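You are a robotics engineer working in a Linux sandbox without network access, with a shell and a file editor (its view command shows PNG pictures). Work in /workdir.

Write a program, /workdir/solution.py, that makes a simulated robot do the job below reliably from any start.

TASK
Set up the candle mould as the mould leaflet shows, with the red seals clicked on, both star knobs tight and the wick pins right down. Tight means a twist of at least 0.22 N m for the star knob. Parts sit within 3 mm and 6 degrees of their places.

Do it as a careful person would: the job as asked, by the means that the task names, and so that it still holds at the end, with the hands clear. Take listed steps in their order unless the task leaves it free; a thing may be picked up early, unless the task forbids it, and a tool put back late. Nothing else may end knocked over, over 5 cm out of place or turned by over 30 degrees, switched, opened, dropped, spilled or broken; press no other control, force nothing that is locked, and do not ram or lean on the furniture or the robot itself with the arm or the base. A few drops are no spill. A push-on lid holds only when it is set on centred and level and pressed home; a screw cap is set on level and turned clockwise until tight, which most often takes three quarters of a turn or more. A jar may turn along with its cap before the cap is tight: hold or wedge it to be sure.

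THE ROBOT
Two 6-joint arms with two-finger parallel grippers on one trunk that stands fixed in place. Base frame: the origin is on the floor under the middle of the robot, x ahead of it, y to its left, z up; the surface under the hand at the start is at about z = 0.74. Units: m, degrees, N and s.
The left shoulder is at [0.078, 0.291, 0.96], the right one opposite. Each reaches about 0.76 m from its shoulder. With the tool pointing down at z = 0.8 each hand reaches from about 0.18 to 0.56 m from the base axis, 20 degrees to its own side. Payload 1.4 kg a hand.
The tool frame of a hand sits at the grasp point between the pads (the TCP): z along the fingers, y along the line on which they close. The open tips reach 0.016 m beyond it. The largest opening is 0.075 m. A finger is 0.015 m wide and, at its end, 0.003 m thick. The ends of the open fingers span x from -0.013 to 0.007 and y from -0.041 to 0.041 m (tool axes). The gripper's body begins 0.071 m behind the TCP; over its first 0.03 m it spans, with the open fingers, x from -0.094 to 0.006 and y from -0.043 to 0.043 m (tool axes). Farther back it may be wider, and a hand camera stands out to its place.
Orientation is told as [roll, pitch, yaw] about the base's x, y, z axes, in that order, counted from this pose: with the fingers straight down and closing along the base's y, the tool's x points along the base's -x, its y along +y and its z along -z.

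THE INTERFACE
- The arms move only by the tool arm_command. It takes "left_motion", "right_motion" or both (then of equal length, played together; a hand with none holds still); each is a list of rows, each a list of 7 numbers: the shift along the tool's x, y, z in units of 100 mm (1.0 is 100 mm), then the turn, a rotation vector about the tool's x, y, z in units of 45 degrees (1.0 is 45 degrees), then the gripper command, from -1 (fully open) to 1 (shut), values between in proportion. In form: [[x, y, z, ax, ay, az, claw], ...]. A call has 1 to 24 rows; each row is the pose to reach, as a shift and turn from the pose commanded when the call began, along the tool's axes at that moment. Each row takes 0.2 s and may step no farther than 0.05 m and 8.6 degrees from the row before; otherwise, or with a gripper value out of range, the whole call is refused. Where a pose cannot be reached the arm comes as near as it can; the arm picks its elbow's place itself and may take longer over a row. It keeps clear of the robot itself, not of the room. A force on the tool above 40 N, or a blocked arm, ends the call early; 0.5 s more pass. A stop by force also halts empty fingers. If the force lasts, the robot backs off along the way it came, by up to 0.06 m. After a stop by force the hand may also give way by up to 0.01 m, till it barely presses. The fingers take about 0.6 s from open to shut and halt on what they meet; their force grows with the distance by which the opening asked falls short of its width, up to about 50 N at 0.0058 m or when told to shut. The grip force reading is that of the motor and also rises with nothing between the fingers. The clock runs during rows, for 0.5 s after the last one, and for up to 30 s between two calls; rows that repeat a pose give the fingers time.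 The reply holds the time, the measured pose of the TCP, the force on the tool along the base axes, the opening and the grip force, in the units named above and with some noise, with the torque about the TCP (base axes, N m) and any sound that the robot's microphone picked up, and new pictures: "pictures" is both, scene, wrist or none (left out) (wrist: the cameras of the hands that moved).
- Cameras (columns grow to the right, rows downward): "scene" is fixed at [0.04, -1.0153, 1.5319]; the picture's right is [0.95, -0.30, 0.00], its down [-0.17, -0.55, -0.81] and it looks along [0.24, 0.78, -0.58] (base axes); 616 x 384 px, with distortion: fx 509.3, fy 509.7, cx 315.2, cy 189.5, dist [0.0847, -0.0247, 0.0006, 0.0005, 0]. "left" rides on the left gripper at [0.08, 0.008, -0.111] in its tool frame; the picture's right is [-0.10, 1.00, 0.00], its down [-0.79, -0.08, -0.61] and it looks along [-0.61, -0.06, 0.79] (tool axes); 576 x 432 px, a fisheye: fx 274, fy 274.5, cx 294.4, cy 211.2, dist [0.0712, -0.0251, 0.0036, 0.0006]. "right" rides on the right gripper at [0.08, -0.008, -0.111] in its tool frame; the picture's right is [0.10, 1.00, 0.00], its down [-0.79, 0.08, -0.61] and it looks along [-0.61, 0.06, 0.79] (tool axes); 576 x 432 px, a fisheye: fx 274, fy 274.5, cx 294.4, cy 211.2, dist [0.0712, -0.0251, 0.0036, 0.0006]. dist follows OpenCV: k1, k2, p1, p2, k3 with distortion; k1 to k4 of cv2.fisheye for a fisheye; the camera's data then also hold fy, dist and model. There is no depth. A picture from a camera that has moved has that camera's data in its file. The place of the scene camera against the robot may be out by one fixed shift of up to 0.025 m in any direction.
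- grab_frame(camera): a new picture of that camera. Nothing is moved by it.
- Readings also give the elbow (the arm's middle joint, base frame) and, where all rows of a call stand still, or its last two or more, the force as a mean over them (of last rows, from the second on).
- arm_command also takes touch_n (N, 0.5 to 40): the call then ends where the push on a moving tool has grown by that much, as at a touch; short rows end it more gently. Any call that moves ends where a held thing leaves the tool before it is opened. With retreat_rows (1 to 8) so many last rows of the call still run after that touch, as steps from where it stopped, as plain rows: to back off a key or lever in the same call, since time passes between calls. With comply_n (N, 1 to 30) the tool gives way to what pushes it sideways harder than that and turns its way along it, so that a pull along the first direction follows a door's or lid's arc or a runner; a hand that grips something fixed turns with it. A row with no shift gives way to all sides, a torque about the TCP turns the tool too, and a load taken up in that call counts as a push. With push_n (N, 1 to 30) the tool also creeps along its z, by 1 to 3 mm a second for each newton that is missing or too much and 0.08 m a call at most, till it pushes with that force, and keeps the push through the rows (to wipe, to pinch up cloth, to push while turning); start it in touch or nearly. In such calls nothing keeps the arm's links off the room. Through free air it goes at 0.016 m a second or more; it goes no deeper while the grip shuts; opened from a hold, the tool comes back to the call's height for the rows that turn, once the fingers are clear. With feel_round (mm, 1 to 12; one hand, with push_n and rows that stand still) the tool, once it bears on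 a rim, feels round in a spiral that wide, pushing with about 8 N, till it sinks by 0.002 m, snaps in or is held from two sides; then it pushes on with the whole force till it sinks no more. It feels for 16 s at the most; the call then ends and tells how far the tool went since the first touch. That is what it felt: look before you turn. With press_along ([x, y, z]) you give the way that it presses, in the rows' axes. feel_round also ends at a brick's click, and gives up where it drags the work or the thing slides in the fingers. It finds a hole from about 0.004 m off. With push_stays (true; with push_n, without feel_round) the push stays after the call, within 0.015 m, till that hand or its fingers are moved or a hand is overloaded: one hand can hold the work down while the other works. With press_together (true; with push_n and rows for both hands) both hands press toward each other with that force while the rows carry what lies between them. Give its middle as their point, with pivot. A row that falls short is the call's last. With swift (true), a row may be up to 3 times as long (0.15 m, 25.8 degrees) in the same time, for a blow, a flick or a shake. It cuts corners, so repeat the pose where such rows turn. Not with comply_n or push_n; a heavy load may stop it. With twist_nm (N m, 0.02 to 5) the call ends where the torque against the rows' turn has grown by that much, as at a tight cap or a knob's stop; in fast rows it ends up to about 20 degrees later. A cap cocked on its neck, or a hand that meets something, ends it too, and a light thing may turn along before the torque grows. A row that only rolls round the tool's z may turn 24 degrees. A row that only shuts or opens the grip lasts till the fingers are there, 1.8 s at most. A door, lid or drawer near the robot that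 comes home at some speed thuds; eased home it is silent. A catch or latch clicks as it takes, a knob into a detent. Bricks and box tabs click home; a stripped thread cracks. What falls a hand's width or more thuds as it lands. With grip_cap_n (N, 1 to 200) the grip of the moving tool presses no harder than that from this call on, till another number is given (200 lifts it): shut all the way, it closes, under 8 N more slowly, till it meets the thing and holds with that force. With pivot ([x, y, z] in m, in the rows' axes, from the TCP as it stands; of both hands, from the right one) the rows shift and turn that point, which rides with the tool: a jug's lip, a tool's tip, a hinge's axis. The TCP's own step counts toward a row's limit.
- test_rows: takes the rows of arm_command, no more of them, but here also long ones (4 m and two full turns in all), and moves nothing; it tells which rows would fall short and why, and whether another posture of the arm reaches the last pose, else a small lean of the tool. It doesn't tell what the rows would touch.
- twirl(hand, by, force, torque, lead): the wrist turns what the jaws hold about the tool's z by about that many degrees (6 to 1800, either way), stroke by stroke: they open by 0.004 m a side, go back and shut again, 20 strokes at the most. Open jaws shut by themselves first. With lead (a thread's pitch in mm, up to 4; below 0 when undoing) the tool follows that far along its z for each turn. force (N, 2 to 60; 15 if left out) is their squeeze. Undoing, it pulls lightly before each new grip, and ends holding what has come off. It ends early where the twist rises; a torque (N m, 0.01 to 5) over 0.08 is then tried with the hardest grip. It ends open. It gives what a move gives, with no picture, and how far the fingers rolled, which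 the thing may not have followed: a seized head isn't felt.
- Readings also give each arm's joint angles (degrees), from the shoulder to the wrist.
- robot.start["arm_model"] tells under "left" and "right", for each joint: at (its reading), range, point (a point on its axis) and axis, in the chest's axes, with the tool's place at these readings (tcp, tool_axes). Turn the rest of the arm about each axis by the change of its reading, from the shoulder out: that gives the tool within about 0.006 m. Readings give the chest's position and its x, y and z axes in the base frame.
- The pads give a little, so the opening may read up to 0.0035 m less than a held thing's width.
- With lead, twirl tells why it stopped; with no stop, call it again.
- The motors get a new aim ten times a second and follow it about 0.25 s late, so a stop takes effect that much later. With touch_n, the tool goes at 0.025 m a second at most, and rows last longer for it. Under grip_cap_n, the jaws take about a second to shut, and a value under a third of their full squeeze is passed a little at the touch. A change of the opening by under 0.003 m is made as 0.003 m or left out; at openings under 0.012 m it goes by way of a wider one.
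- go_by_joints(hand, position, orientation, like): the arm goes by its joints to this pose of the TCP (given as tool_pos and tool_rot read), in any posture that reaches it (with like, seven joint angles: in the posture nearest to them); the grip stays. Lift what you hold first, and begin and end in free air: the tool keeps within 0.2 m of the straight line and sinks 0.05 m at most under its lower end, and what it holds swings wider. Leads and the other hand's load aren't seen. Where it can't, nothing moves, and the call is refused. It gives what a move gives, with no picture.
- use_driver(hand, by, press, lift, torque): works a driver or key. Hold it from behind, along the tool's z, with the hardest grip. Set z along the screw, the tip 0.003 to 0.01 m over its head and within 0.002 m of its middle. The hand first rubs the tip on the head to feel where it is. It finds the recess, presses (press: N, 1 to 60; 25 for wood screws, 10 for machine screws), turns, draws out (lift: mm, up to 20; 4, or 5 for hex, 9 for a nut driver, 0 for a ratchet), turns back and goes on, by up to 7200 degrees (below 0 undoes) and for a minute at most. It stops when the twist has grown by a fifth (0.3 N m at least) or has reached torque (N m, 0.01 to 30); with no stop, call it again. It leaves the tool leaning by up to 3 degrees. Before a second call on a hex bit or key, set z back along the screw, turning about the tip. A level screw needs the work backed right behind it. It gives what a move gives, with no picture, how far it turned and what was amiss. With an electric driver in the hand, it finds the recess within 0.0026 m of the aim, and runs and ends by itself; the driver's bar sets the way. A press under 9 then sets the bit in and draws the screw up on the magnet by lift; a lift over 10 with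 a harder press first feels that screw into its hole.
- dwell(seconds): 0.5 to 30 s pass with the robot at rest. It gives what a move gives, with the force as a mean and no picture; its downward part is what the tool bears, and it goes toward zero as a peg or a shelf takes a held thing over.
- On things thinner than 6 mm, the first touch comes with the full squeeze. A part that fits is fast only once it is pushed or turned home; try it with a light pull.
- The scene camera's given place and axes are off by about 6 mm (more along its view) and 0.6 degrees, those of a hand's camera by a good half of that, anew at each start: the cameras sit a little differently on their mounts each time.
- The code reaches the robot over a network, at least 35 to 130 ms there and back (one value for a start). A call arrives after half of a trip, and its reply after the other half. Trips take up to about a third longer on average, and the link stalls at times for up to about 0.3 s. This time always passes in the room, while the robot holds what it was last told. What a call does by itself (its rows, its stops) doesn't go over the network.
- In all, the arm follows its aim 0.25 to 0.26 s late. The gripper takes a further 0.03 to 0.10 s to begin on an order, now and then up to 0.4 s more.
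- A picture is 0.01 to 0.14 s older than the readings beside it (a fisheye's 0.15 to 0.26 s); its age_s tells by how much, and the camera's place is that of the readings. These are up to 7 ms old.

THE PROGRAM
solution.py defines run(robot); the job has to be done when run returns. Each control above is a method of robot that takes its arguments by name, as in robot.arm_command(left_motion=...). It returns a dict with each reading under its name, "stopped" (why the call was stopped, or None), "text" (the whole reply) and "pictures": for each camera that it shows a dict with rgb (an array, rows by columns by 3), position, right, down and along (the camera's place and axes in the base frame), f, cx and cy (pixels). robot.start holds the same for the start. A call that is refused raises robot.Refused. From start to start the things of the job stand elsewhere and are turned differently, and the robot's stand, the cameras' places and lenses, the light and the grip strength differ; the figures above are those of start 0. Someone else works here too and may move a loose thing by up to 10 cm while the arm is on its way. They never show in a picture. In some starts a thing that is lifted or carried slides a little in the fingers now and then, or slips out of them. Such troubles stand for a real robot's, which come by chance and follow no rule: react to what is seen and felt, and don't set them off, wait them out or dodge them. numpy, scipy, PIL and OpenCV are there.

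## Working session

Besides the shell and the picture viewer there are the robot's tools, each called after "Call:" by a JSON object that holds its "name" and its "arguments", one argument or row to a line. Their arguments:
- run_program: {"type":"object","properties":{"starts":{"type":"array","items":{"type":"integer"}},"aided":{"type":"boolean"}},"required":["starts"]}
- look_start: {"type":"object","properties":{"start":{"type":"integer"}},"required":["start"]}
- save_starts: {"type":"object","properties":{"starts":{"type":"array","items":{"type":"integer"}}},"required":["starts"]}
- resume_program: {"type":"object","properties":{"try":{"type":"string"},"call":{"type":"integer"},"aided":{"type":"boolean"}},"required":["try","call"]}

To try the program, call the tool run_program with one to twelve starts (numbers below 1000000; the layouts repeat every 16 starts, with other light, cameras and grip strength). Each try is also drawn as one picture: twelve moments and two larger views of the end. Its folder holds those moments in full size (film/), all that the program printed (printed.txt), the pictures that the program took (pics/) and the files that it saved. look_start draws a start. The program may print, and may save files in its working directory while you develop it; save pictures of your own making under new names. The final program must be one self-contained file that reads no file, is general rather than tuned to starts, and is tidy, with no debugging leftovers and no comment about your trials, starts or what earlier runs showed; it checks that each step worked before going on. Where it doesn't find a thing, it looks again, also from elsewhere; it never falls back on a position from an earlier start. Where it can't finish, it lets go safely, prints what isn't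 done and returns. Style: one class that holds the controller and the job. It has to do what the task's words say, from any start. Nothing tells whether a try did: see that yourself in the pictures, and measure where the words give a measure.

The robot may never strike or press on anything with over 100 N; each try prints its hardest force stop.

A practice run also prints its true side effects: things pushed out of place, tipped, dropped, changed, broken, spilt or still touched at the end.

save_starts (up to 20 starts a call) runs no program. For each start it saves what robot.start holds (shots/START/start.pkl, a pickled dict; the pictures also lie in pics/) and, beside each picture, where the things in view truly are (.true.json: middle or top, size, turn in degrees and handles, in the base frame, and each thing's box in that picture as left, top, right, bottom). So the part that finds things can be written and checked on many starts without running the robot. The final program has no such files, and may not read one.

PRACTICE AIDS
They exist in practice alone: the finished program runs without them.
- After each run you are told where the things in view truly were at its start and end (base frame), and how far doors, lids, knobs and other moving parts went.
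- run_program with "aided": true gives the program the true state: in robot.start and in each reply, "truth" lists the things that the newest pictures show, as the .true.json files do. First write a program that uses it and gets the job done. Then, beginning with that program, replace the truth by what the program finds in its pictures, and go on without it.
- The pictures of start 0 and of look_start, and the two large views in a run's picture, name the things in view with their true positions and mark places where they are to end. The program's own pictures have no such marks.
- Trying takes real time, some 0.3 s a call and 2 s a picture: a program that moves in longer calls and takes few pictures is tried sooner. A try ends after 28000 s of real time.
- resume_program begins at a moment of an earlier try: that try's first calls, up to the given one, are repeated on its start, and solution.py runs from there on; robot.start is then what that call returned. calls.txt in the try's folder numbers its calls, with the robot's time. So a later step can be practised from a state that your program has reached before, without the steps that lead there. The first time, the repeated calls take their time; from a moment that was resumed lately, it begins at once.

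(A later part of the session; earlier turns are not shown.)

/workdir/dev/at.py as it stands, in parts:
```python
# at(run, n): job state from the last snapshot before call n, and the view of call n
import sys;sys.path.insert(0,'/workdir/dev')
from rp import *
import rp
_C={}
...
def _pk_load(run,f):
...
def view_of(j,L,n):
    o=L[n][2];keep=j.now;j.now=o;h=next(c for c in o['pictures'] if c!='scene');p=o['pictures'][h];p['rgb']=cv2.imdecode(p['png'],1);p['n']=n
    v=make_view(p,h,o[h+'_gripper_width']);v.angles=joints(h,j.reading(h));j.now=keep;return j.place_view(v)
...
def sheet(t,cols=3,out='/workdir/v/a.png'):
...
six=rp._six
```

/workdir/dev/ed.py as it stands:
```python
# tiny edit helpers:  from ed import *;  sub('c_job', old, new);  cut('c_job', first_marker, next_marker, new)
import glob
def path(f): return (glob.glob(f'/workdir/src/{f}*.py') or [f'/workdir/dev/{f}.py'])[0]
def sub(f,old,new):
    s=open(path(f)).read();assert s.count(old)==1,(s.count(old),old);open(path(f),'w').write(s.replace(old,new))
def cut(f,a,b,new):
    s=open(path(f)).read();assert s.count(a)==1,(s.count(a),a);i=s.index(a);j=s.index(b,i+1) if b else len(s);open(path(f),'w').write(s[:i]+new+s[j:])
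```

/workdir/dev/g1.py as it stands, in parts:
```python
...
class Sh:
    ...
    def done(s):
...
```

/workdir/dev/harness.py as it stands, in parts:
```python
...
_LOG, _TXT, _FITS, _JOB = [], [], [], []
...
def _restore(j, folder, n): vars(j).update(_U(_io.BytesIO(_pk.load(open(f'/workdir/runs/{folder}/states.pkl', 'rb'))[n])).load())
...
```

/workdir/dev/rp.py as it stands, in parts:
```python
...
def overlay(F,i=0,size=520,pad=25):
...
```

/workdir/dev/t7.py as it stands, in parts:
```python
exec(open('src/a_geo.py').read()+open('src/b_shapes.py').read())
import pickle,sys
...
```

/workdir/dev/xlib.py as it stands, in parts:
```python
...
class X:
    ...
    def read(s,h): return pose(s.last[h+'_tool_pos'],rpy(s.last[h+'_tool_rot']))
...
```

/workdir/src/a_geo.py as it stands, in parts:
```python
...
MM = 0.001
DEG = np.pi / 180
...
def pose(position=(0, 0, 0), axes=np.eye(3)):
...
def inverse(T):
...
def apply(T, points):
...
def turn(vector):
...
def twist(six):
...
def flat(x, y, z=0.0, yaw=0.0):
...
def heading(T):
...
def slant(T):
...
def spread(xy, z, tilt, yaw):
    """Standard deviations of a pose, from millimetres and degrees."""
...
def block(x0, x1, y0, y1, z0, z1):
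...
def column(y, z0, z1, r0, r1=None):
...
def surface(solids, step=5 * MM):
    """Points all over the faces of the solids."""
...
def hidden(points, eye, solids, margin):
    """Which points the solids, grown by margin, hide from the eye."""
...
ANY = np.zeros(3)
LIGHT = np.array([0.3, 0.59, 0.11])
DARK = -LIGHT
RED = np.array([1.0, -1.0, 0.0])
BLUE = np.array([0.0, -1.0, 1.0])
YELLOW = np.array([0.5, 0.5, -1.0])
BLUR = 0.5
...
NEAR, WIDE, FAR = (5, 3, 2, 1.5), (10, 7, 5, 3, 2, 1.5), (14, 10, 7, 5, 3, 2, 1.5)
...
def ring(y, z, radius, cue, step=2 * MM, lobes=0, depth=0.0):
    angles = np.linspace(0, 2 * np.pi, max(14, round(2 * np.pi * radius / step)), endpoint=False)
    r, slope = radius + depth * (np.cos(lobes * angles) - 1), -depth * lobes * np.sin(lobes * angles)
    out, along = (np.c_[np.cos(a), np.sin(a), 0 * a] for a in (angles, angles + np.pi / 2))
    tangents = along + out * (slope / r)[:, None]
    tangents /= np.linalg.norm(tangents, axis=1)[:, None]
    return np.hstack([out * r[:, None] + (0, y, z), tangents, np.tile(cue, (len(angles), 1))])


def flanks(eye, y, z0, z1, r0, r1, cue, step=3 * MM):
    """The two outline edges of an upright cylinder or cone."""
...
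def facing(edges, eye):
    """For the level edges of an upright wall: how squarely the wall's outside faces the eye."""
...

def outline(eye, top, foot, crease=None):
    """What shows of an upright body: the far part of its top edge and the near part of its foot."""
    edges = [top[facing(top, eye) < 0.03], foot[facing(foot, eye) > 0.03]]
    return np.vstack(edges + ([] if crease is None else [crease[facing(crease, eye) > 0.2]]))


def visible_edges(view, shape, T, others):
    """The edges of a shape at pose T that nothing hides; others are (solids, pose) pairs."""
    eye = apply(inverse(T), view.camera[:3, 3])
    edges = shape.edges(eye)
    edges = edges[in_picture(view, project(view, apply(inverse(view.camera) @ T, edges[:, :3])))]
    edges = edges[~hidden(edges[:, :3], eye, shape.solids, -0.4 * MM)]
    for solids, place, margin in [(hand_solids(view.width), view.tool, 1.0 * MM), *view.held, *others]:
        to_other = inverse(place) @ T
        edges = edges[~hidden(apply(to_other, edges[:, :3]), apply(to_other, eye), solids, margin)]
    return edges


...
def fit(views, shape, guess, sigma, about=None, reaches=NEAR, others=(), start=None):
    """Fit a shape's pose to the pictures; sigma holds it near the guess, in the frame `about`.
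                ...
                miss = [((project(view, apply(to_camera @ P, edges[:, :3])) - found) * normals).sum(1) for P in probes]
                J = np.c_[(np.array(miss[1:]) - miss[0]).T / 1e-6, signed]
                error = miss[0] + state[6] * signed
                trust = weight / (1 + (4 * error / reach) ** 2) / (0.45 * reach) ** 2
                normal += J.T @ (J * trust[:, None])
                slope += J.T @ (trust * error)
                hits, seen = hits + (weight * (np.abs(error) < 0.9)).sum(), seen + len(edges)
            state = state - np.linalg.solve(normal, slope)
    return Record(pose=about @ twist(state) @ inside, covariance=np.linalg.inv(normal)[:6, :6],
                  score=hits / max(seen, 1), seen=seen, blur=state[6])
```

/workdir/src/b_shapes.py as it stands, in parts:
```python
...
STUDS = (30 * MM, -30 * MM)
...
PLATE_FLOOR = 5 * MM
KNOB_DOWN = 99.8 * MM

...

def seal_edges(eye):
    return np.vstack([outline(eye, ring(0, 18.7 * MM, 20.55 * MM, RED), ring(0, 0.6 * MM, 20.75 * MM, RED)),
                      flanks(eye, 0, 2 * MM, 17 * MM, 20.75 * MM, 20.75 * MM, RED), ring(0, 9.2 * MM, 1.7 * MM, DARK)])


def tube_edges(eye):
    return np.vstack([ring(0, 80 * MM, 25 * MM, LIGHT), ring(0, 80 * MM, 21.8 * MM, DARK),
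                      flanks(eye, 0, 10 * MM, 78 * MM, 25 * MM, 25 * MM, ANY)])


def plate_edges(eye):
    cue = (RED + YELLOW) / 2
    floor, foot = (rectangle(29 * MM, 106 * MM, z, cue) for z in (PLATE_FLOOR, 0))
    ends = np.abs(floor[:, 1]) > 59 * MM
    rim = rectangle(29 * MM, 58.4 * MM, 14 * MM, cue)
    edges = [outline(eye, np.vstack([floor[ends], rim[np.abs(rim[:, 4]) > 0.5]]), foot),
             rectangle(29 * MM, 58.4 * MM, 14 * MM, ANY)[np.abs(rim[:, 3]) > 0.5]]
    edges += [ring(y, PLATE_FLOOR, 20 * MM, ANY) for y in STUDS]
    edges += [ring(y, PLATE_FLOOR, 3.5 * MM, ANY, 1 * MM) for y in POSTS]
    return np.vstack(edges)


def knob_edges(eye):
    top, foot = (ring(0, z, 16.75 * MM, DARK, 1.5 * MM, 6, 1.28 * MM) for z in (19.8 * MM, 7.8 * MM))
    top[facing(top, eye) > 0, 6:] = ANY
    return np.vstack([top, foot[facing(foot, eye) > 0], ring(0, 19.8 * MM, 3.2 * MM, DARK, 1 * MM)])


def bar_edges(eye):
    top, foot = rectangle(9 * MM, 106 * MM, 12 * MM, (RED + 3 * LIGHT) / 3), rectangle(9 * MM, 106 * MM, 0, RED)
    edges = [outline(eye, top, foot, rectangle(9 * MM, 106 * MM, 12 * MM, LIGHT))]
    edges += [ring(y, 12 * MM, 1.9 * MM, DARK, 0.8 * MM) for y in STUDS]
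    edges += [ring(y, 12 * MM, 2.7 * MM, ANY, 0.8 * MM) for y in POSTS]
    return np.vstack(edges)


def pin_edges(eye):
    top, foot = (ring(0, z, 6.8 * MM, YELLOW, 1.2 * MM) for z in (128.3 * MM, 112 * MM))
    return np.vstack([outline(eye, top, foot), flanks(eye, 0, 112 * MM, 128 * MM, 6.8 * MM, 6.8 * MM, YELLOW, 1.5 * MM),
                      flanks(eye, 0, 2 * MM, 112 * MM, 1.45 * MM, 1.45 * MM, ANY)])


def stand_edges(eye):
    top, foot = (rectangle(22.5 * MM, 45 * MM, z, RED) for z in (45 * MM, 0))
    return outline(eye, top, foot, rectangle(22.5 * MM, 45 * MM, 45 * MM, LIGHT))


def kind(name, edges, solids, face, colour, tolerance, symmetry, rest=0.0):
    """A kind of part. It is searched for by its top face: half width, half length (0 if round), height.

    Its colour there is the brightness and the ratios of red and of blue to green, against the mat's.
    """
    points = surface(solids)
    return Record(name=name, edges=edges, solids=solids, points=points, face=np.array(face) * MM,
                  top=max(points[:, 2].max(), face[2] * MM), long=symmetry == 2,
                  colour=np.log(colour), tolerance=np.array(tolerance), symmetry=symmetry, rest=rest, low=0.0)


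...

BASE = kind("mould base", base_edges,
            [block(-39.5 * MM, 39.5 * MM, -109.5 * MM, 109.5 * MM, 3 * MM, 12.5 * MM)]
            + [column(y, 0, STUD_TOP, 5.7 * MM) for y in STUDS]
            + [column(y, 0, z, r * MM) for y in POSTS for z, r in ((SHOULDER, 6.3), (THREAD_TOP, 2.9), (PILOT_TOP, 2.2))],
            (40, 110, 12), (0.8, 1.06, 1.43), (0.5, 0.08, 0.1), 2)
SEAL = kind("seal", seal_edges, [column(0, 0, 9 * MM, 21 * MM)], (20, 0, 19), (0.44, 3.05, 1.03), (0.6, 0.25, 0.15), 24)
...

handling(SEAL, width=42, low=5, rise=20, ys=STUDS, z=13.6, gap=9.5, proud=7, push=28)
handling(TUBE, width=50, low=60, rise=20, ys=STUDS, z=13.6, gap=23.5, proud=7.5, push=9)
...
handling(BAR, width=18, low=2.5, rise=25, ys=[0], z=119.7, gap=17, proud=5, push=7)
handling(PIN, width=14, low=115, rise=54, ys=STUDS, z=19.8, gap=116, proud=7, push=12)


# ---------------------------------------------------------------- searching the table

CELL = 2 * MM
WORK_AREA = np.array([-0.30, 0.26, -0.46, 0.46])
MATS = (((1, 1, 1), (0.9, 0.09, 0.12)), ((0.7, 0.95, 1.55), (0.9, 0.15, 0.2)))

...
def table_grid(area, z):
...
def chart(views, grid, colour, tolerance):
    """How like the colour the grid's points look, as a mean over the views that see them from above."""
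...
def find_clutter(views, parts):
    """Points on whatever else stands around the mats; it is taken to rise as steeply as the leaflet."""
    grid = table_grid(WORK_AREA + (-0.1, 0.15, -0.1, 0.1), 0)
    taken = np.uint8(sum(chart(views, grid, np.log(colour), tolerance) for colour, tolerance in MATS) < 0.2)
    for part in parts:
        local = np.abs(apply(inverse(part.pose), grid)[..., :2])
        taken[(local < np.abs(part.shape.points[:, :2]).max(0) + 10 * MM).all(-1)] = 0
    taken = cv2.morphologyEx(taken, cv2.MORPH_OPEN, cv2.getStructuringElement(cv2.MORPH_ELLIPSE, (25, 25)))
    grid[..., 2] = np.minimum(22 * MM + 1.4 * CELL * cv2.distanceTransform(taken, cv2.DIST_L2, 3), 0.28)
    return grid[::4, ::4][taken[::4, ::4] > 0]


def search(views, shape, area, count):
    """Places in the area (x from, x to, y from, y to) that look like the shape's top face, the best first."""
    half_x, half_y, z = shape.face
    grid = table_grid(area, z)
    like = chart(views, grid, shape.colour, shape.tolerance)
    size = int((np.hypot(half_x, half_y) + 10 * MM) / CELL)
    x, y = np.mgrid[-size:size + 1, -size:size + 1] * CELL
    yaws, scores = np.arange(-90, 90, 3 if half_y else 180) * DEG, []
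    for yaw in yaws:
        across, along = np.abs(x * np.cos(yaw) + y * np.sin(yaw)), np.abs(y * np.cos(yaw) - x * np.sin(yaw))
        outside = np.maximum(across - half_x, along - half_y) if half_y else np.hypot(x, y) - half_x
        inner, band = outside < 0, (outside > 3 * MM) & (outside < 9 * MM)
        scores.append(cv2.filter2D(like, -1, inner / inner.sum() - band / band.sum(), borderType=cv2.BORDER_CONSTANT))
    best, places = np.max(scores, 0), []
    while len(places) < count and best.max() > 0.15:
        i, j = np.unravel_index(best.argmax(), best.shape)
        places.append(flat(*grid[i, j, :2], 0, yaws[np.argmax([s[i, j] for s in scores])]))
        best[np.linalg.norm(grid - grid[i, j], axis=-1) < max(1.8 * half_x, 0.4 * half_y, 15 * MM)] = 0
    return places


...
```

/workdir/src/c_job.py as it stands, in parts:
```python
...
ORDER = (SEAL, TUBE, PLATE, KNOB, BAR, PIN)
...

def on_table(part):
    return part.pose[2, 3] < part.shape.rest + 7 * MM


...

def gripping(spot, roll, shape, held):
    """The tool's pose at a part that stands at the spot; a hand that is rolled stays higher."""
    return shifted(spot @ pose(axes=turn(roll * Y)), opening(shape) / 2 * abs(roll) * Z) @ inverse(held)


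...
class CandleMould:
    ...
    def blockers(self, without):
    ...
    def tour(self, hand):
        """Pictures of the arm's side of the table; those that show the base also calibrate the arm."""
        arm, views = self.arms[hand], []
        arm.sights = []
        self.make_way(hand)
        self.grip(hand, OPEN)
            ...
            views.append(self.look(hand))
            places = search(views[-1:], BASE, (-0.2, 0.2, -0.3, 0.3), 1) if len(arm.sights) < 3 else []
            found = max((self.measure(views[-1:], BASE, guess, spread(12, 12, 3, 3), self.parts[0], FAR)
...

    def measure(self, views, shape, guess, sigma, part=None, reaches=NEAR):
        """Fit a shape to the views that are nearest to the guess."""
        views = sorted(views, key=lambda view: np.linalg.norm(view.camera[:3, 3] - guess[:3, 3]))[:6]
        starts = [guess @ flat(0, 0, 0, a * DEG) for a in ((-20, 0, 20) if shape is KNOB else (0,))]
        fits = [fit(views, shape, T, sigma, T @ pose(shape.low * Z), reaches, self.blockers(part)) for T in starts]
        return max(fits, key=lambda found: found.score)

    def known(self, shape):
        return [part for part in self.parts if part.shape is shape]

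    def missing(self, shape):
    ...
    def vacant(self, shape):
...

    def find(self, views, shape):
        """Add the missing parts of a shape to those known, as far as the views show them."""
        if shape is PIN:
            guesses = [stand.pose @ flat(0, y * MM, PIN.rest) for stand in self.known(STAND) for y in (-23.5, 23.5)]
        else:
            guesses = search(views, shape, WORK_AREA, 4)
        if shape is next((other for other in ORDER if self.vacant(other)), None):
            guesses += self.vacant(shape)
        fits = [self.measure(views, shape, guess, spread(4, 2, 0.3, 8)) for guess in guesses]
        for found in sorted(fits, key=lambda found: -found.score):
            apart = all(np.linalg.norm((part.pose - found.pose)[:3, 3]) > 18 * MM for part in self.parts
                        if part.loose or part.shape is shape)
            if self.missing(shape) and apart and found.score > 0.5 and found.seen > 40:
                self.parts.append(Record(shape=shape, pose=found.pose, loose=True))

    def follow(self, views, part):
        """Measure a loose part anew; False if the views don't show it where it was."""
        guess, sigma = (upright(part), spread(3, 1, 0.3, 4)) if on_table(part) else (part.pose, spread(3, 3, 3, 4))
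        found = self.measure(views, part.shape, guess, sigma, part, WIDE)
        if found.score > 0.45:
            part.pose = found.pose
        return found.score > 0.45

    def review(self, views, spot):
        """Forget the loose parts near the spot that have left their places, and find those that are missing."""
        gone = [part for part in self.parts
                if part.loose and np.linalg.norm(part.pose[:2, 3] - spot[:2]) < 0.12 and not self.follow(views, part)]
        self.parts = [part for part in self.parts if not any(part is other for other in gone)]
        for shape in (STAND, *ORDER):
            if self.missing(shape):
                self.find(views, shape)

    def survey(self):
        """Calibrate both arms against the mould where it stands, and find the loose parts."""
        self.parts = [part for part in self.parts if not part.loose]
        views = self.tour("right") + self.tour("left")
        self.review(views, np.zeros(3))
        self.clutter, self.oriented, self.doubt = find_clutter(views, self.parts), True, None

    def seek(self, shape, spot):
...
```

View /workdir/v/a.png

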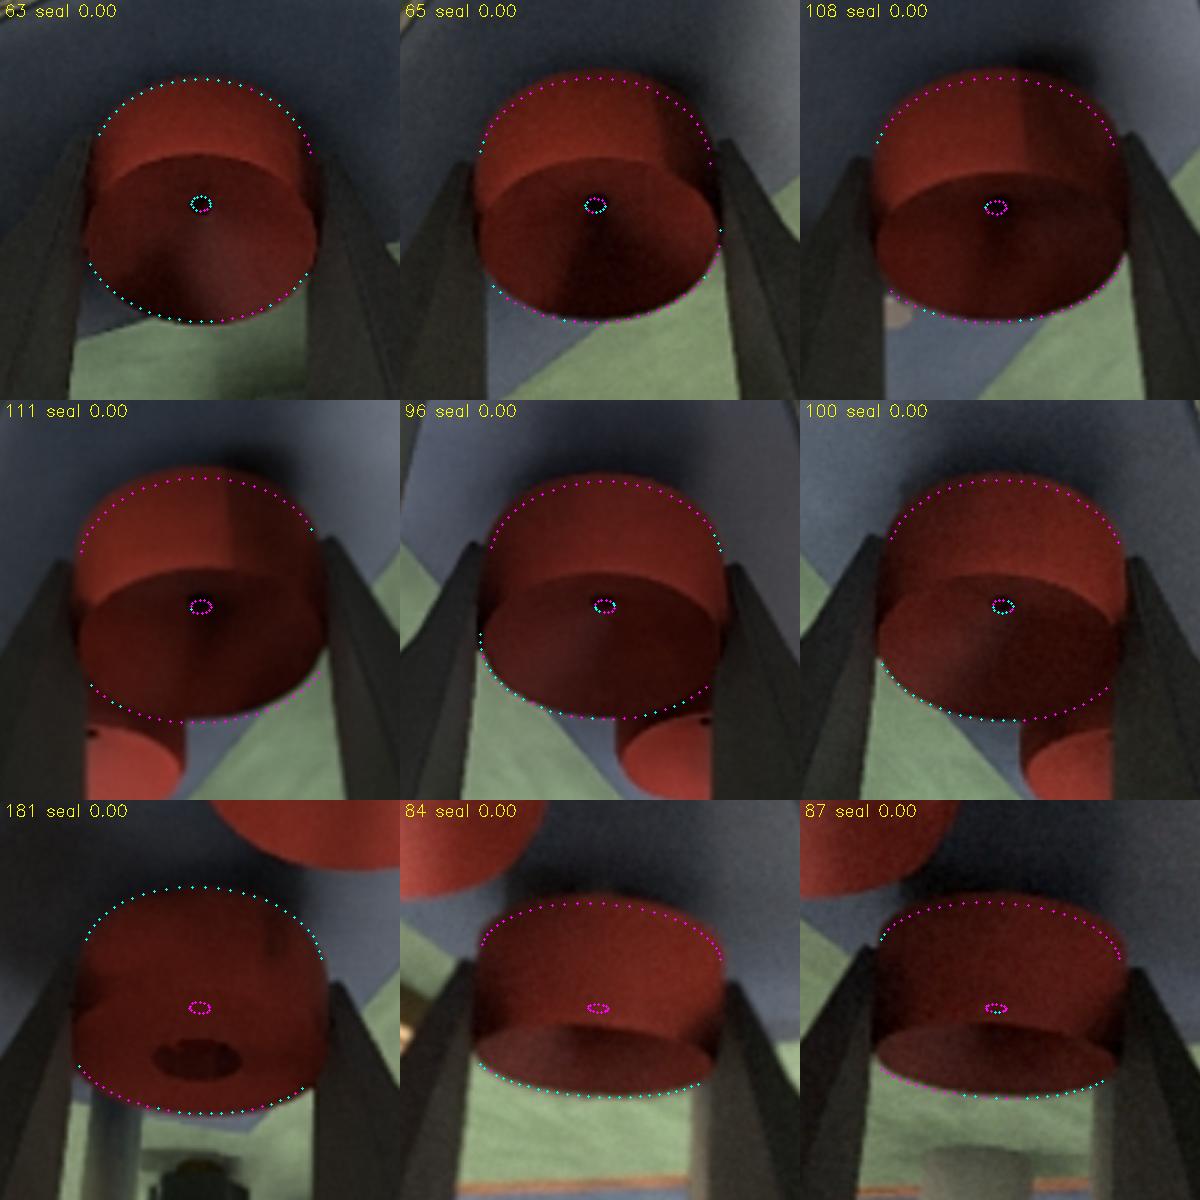

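```bash
cd /workdir && sed -i 's/keep=j.now;/keep=getattr(j,"now",None);/' dev/at.py && sed -i '4,10d' /tmp/t.py && python3 /tmp/t.py
```

```text
024_start25 {'name': 'star knob', 'centre': [0.364, -0.149, 0.752], 'size': [0.034, 0.034, 0.02], 'yaw': -89.0, 'tilt': 40, 'foot_top_z': [0.731, 0.774]}
024_start34 {'name': 'mould tube', 'centre': [0.569, 0.004, 0.765], 'size': [0.05, 0.05, 0.08], 'yaw': 70.0, 'tilt': 90, 'foot_top_z': [0.73, 0.8]}
024_start23 {'name': 'mould seal', 'centre': [0.583, 0.151, 0.764], 'size': [0.042, 0.042, 0.02], 'yaw': -47.0, 'tilt': 180, 'foot_top_z': [0.754, 0.775]}
024_start23 {'name': 'wick pin', 'centre': [0.61, -0.187, 0.745], 'size': [0.014, 0.014, 0.13], 'yaw': 72.0, 'tilt': 87, 'foot_top_z': [0.733, 0.756]}
024_start36 {'name': 'wick pin', 'centre': [0.429, -0.451, 0.745], 'size': [0.014, 0.014, 0.13], 'yaw': 78.0, 'tilt': 87, 'foot_top_z': [0.732, 0.757]}
```

View /workdir/v/a.png

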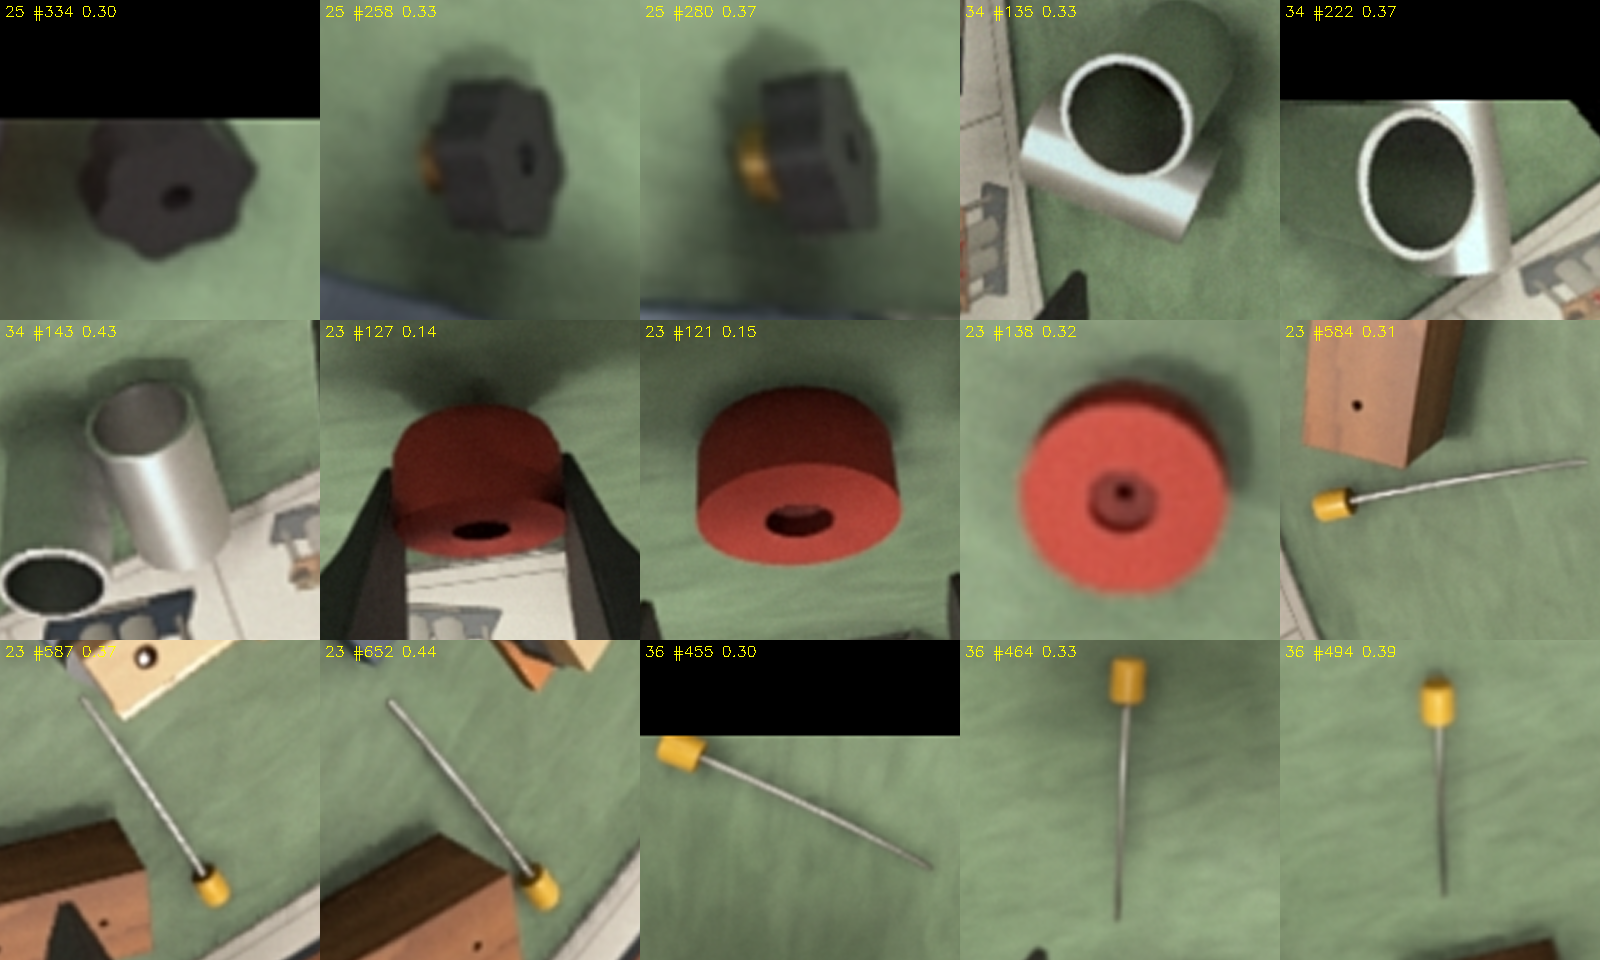

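```bash
cd /workdir && cat > /tmp/e.py <<'E'
import sys;sys.path.insert(0,'/workdir/dev')
from ed import *
cut('a_geo','def outline(','def visible_edges','''def reverse(edges):
    return edges * (1, 1, 1, -1, -1, -1, 1, 1, 1)


def outline(eye, top, foot, crease=None):
    """The parts of a body's top and foot edges that bound it as seen from the eye, and its crease from above."""
    above, below = eye[2] > top[0, 2], eye[2] < foot[0, 2]
    near_top, near_foot = facing(top, eye) > 0.03, facing(foot, eye) > 0.03
    edges = [top[~near_top] if above else reverse(top[near_top]), reverse(foot[~near_foot]) if below else foot[near_foot]]
    return np.vstack(edges + ([crease[facing(crease, eye) > 0.2]] if above and crease is not None else []))


def drum(eye, z0, z1, r0, r1, cue, step=2 * MM):
    """The whole outline of a cylinder or cone."""
    ends = outline(eye, ring(0, z1, r1, cue, step), ring(0, z0, r0, cue, step))
    return np.vstack([ends, flanks(eye, 0, z0, z1, r0, r1, cue, 1.3 * step)])


''')
sub('a_geo','''    edges = shape.edges(eye)
''','''    edges = (shape.fallen.edges if shape.fallen and T[2, 2] < 0.9 else shape.edges)(eye)
''')
sub('a_geo','''    edges = edges[~hidden(edges[:, :3], eye, shape.solids, -0.4 * MM)]
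''','''    edges = edges[~hidden(edges[:, :3], eye, shape.solids if len(shape.solids) > 1 else [], -0.4 * MM)]
''')
sub('a_geo','''    return Record(pose=about @ twist(state) @ inside, covariance=np.linalg.inv(normal)[:6, :6],
                  score=hits / max(seen, 1), seen=seen, blur=state[6])''','''    return Record(pose=about @ twist(state) @ inside, covariance=np.linalg.inv(normal)[:6, :6],
                  score=hits / max(seen, 1), seen=seen, blur=state[6])''')
sub('a_geo','''YELLOW = np''','''GREY = np.array([0.7, -1.4, 0.7])
YELLOW = np''')
sub('a_geo','r, slope = radius + depth * (np.cos(lobes * angles) - 1), -depth * lobes * np.sin(lobes * angles)','r, slope = radius - depth * (np.cos(lobes * angles) + 1), depth * lobes * np.sin(lobes * angles)')
cut('b_shapes','def seal_edges','def plate_edges','''def seal_edges(eye):
    edges = [drum(eye, 0, 19.7 * MM, 21 * MM, 19.85 * MM, RED)]
    if eye[2] - 9.3 * MM > 0.6 * np.hypot(*eye[:2]):
        edges.append(ring(0, 9.3 * MM, 1.7 * MM, DARK))
    if eye[2] < 0:
        edges.append(reverse(ring(0, 0, 6.8 * MM, DARK, 1.5 * MM)))
    return np.vstack(edges)


def tube_edges(eye):
    return np.vstack([ring(0, 80 * MM, 25 * MM, LIGHT), ring(0, 80 * MM, 21.8 * MM, DARK),
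                      flanks(eye, 0, 10 * MM, 78 * MM, 25 * MM, 25 * MM, ANY)])


def lying_tube_edges(eye):
    return drum(eye, 0, 80 * MM, 25 * MM, 25 * MM, (GREY + LIGHT) / 2)


''')
cut('b_shapes','def knob_edges','def bar_edges','''def knob_edges(eye):
    top, foot, crease = (ring(0, z * MM, 16.75 * MM, cue, 1.5 * MM, 6, 1.28 * MM)
                         for z, cue in ((19.8, DARK), (7.8, DARK), (19.8, ANY)))
    edges = [outline(eye, top, foot, crease)]
    return np.vstack(edges + [ring(0, 19.8 * MM, 3.2 * MM, DARK, 1 * MM)] * int(eye[2] > 20 * MM))


def fallen_knob_edges(eye):
    return np.vstack([knob_edges(eye), drum(eye, 0, 8 * MM, 7 * MM, 7 * MM, (RED + YELLOW) / 2, 1.5 * MM)])


''')
cut('b_shapes','def pin_edges','def stand_edges','''def pin_edges(eye):
    return np.vstack([drum(eye, 112 * MM, 128.3 * MM, 6.8 * MM, 6.8 * MM, YELLOW, 1.2 * MM),
                      flanks(eye, 0, 2 * MM, 112 * MM, 1.45 * MM, 1.45 * MM, ANY)])


''')
cut('b_shapes','def kind(','BASE = kind','''def face(size, colour, tolerance):
    """What a thing is searched for by: its top face's half width, half length (0 if round) and height.

    Its colour there is the brightness and the ratios of red and of blue to green, against the mat's.
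    """
    return Record(size=np.array(size) * MM, colour=np.log(colour), tolerance=np.array(tolerance))


def kind(name, edges, solids, top_face, long=False, rest=0.0):
    points = surface(solids)
    return Record(name=name, edges=edges, solids=solids, points=points, top=points[:, 2].max(), face=top_face,
                  long=long, rest=rest, core=np.zeros(3), fallen=None)


def handling(shape, width, low, rise, ys, z, gap, proud, push):
    """How a part is gripped (its width, the height of the fingertips on it), how far it is lifted straight,
    where it belongs on the mould, how far above that it is lined up, how far above that it may come
    to rest before it is pressed home, and with what force that is done."""
    vars(shape).update(width=width * MM, low=low * MM, rise=rise * MM, gap=gap * MM, proud=proud * MM, push=push,
                       places=[flat(0, y, z * MM) for y in ys])


def toppling(shape, core, pitches, headings, edges=None, top_face=None):
    """Where on its axis a round part is gripped when it has fallen, the pitches at which it may then lie,
    from how many headings it is fitted, and how it looks."""
    shape.core = core * MM * Z
    shape.fallen = Record(pitches=np.array(pitches) * DEG, headings=headings, edges=edges or shape.edges,
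                          face=top_face or shape.face)


def fallen_poses(shape, spot):
    """The ways in which a round part may lie on the table with its core over the spot."""
    for pitch in shape.fallen.pitches:
        axes = turn(pitch * Y)
        lying = pose((-axes[0] @ shape.core, 0, -(shape.points @ axes[2]).min()), axes)
        for yaw in np.linspace(0, 2 * np.pi, shape.fallen.headings if pitch < 3 else 1, endpoint=False):
            yield spot @ flat(0, 0, 0, yaw) @ lying


''')
cut('b_shapes','            (40, 110, 12), (0.8','handling(SEAL','''            face((40, 110, 12), (0.8, 1.06, 1.43), (0.5, 0.08, 0.1)), long=True)
SEAL = kind("seal", seal_edges, [column(0, 0, 19.7 * MM, 21 * MM, 19.85 * MM)],
            face((20, 0, 19), (0.44, 3.05, 1.03), (0.6, 0.25, 0.15)))
TUBE = kind("tube", tube_edges, [column(0, 0, 80 * MM, 25 * MM)], face((20, 0, 80), (0.28, 1.07, 1.07), (0.35, 0.15, 0.2)))
PLATE = kind("pouring plate", plate_edges,
             [block(-29 * MM, 29 * MM, -106 * MM, 106 * MM, 0, PLATE_FLOOR)]
             + [block(x * MM, (x + 2.6) * MM, -58.5 * MM, 58.4 * MM, 0, 14 * MM) for x in (-29, 26.4)]
             + [block(-29 * MM, 29 * MM, y * MM, (y + 2.6) * MM, 0, 14 * MM) for y in (-58.4, 55.8)],
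             face((29, 106, 6), (0.8, 1.85, 0.76), (0.8, 0.2, 0.14)), long=True)
KNOB = kind("star knob", knob_edges, [column(0, 8 * MM, 20 * MM, 15.5 * MM), column(0, 0, 8 * MM, 7 * MM)],
            face((15, 0, 18), (0.45, 1.19, 1.24), (0.55, 0.1, 0.12)))
BAR = kind("wick bar", bar_edges, [block(-9 * MM, 9 * MM, -106 * MM, 106 * MM, 0, 12 * MM)],
           face((9, 106, 12), (1.25, 1.39, 0.92), (0.35, 0.1, 0.1)), long=True)
PIN = kind("wick pin", pin_edges, [column(0, 0, 112 * MM, 1.45 * MM), column(0, 112 * MM, 129 * MM, 6.8 * MM)],
           face((7, 0, 10), (0.95, 1.5, 0.47), (0.6, 0.16, 0.3)), rest=6 * MM)
STAND = kind("pin block", stand_edges, [block(-22.5 * MM, 22.5 * MM, -45 * MM, 45 * MM, 0, 45 * MM)],
             face((22.5, 45, 45), (0.75, 1.72, 0.86), (0.6, 0.12, 0.12)), long=True)

''')
sub('b_shapes','handling(SEAL, width=42, low=5, rise=20, ys=STUDS, z=13.6,','handling(SEAL, width=42, low=5, rise=20, ys=STUDS, z=13.2,')
sub('b_shapes','''proud=7, push=12)
''','''proud=7, push=12)

toppling(SEAL, core=10, pitches=(93, 180), headings=12)
toppling(TUBE, core=40, pitches=(90,), headings=1, edges=lying_tube_edges,
         top_face=face((40, 19, 42), (1.25, 1.25, 1.3), (0.6, 0.14, 0.16)))
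toppling(KNOB, core=14, pitches=(40, 90, 180), headings=12, edges=fallen_knob_edges)
toppling(PIN, core=120, pitches=(87,), headings=36)
''')
sub('b_shapes','KNOB_DOWN = 99.8 * MM','KNOB_DOWN = 100.3 * MM')
sub('b_shapes','''def search(views, shape, area, count):
    """Places in the area (x from, x to, y from, y to) that look like the shape's top face, the best first."""
    half_x, half_y, z = shape.face
    grid = table_grid(area, z)
    like = chart(views, grid, shape.colour, shape.tolerance)''','''def search(views, top_face, area, count):
    """Places in the area (x from, x to, y from, y to) that look like the face, the best first."""
    half_x, half_y, z = top_face.size
    grid = table_grid(area, z)
    like = chart(views, grid, top_face.colour, top_face.tolerance)''')
sub('b_shapes','''        local = np.abs(apply(inverse(part.pose), grid)[..., :2])
        taken[(local < np.abs(part.shape.points[:, :2]).max(0) + 10 * MM).all(-1)] = 0
''','''        corners = (apply(part.pose, part.shape.points)[:, 1::-1] - grid[0, 0, 1::-1]) / CELL
        hull = cv2.convexHull(np.int32(corners))
        cv2.polylines(cv2.fillConvexPoly(taken, hull, 0), [hull], True, 0, 10)
''')
# ---- job
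sub('c_job','search(views[-1:], BASE, (','search(views[-1:], BASE.face, (')
cut('c_job','    def measure(self','    def known','''    def measure(self, views, shape, guess, sigma, part=None, reaches=NEAR):
        """Fit a shape to the views that are nearest to the guess."""
        about = pose(apply(guess, shape.core))
        views = sorted(views, key=lambda view: np.linalg.norm((view.camera - about)[:3, 3]))[:6]
        spins = (-20, 0, 20) if shape is KNOB and abs(guess[2, 2]) > 0.9 else (0,)
        fits = [fit(views, shape, guess @ flat(0, 0, 0, a * DEG), sigma, about, reaches, self.blockers(part)) for a in spins]
        return max(fits, key=lambda found: found.score)

''')
cut('c_job','    def find(self','    def survey','''    def find(self, views, shape):
        """Add the missing parts of a shape to those known, as far as the views show them."""
        if shape is PIN:
            guesses = [stand.pose @ flat(0, y * MM, PIN.rest) for stand in self.known(STAND) for y in (-23.5, 23.5)]
        else:
            guesses = search(views, shape.face, WORK_AREA, 4)
        if shape is next((other for other in ORDER if self.vacant(other)), None):
            guesses += self.vacant(shape)
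        fits = [self.measure(views, shape, guess, spread(4, 2, 0.3, 8)) for guess in guesses]
        if self.doubt and self.doubt.shape is shape:
            fits.append(self.measure(views, shape, self.doubt.pose, spread(4, 4, 5, 8), None, WIDE))
        if shape.fallen and self.oriented:
            fits += [self.measure(views, shape, guess, spread(5, 5, 4, 10), None, WIDE)
                     for spot in search(views, shape.fallen.face, WORK_AREA, 3) for guess in fallen_poses(shape, spot)]
        for found in sorted(fits, key=lambda found: (0.5 - found.score) * found.seen):
            new = Record(shape=shape, pose=found.pose, loose=True)
            apart = all(np.linalg.norm(core(part) - core(new)) > 18 * MM for part in self.parts
                        if part.loose or part.shape is shape)
            if self.missing(shape) and apart and found.score > 0.5 and found.seen > 40:
                self.parts.append(new)

    def follow(self, views, part):
        """Measure a loose part anew; False if the views don't show it where it was."""
        guess, sigma = (upright(part), spread(3, 1, 0.3, 4)) if on_table(part) else (part.pose, spread(3, 2, 3, 4))
        found = self.measure(views, part.shape, guess, sigma, part, WIDE)
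        if found.score > 0.45:
            part.pose = found.pose
        return found.score > 0.45

    def review(self, views, spot):
        """Forget the part in doubt and the loose parts near the spot that have left their places; find the missing."""
        gone = [part for part in self.parts if part.loose and (
            part is self.doubt or np.linalg.norm((core(part) - spot)[:2]) < 0.12 and not self.follow(views, part))]
        self.parts = [part for part in self.parts if not any(part is other for other in gone)]
        for shape in (STAND, *ORDER):
            if self.missing(shape):
                self.find(views, shape)

''')
cut('c_job','def on_table','def gripping','''def core(part):
    return apply(part.pose, part.shape.core)


def toppled(part):
    return slant(part.pose) > 22 * DEG


def on_table(part):
    return part.pose[2, 3] < part.shape.rest + 7 * MM and not toppled(part)


def upright(part, like=None):
    """The part's pose set level, and on the table if it is near it; turned as the pose `like`, if that is given."""
    x, y, z = part.pose[:3, 3]
    return flat(x, y, part.shape.rest if on_table(part) else z, heading(part.pose if like is None else like))


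''')
E
python3 /tmp/e.py && cat >> dev/at.py <<'E'
def state(run,n):
    if run not in _C: _C.clear();_C[run]=(_pk_load(run,'log'),_pk_load(run,'states'))
    L,S=_C[run];j=object.__new__(CandleMould);j.oriented,j.doubt=True,None;rp._restore(j,run,max(k for k in S if k<=n));j.now=L[n][2]
    for a in j.arms.values(): a.local=np.eye(4)
    return j,L
def pics_after(L,n,k=3):
    ns=[i for i in range(n,len(L)) if L[i][2].get('pictures')];ns=[i for i in ns if i+1 not in ns];return ns[:k]
def true_of(L,n,name):
    b=[q for o in L for q in (o[2].get('truth') or []) if q['name']=='mould base'][0]
    return [(np.round((np.array(q['centre'])-[*b['centre'][:2],.74])*1e3).tolist(),q['yaw'],q['tilt']) for q in L[n][2].get('truth') or [] if name in q['name']]
E
cat > /tmp/t.py <<'E'
import sys,time;sys.path.insert(0,'/workdir/dev')
from at import *
t=[]
for run,shape,n0 in (('024_start25',KNOB,253),('024_start34',TUBE,112),('023_start17',TUBE,0),('024_start23',SEAL,54),('023_start31',SEAL,0),('024_start23',PIN,560),('024_start36',PIN,418)):
    if n0==0: 
        txt=open(f'/workdir/runs/{run}/log.txt').read().split('\n');i=[k for k,l in enumerate(txt) if l.startswith('>> seek')][-1 if shape is TUBE else 0];n0=int(next(l for l in txt[i:] if l.startswith('#')).split()[0][1:])
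    j,L=state(run,n0)
    for a in j.arms.values(): a.load=None
    j.parts=[p for p in j.parts if not(p.shape is shape and p.loose)]
    ns=pics_after(L,n0,3);V=[view_of(j,L,n) for n in ns];rp._TXT.clear();rp._FITS.clear();rp._KEEP=True;t0=time.time();k=len(j.parts)
    j.find(V,shape);print(run,ns,'%.0fs'%(time.time()-t0),len(rp._FITS),true_of(L,ns[-1],shape.name))
    for p in j.parts[k:]:
        F=next(f for f in rp._FITS if f.r.pose is p.pose)
        alt=sorted([(round(f.r.score,2),f.r.seen,round(slant(f.r.pose)/DEG)) for f in rp._FITS if np.linalg.norm(apply(f.r.pose,shape.core)-core(p))<.02 and f.r.pose[:3,2]@p.pose[:3,2]<.9],reverse=True)[:2]
        print('   found',np.round(apply(p.pose,shape.top/2*Z)*1e3),'slant %.0f az %.0f'%(slant(p.pose)/DEG,np.arctan2(p.pose[1,2],p.pose[0,2])/DEG),'%.2f/%d'%(F.r.score,F.r.seen),'alt',alt)
        if toppled(p): t+=[overlay(F,i,300) for i in range(2)]
    print('   others',sorted([(round(f.r.score,2),f.r.seen) for f in rp._FITS if all(np.linalg.norm(apply(f.r.pose,shape.core)-core(p))>.02 for p in j.known(shape))],reverse=True)[:2])
sheet(t,5)
E
python3 /tmp/t.py
```

```text
024_start25 [256, 258, 260] 7s 102 [([-73.0, -160.0, 10.0], -92.0, 0), ([-71.0, -74.0, 12.0], -89.0, 40)]
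   found [-71. -75.  15.] slant 40 az 120 0.81/264 alt [(np.float64(0.47), 202, 0), (np.float64(0.44), 204, 0)]
   found [ -72. -159.   11.] slant 0 az -117 0.81/262 alt [(np.float64(0.47), 294, 177), (np.float64(0.46), 296, 177)]
   others [(np.float64(0.42), 121), (np.float64(0.35), 81)]
024_start34 [115, 117, 119] 1s 10 [([184.0, 79.0, 25.0], 70.0, 90), ([161.0, 34.0, 40.0], 73.0, 0)]
   found [161.  36.  41.] slant 0 az 116 0.93/544 alt []
   others [(np.float64(0.26), 241), (np.float64(0.24), 400)]
023_start17 [125, 127, 129] 1s 9 [([91.0, -10.0, 25.0], -90.0, 90), ([162.0, 188.0, 40.0], 69.0, 0)]
   found [161. 190.  42.] slant 0 az -52 0.70/499 alt []
   others [(np.float64(0.47), 416), (np.float64(0.3), 217)]
024_start23 [57, 59, 61] 2s 31 [([98.0, 226.0, 10.0], -48.0, 180), ([-3.0, 171.0, 10.0], -143.0, 0)]
   found [ -3. 172.  14.] slant 0 az 127 0.92/270 alt [(np.float64(0.65), 307, 176), (np.float64(0.47), 240, 86)]
   found [ 97. 227.  15.] slant 178 az -65 0.79/326 alt [(np.float64(0.61), 281, 0), (np.float64(0.53), 254, 90)]
   others [(np.float64(0.18), 281), (np.float64(0.08), 72)]
023_start31 [86, 88, 90] 2s 29 []
   found [-37. 233.  13.] slant 174 az -60 0.80/328 alt [(np.float64(0.56), 279, 0), (np.float64(0.48), 252, 72)]
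   others [(np.float64(0.09), 133)]
024_start23 [566, 568, 570] 6s 112 [([125.0, -112.0, 5.0], 72.0, 87), ([1.0, -29.0, 85.0], -88.0, 0)]
   found [ 121. -113.   10.] slant 87 az -1 0.83/382 alt [(np.float64(0.48), 377, 85), (np.float64(0.48), 376, 86)]
   others [(np.float64(1.0), 2), (np.float64(1.0), 2)]
024_start36 [419, 421, 423] 5s 113 [([123.0, -220.0, 71.0], -77.0, 2), ([125.0, -265.0, 71.0], -88.0, 1)]
   found [ 126. -264.   71.] slant 1 az 144 0.77/304 alt []
   found [ 121. -220.   73.] slant 2 az -130 0.70/308 alt []
   others [(np.float64(0.5), 38), (np.float64(0.46), 30)]
```

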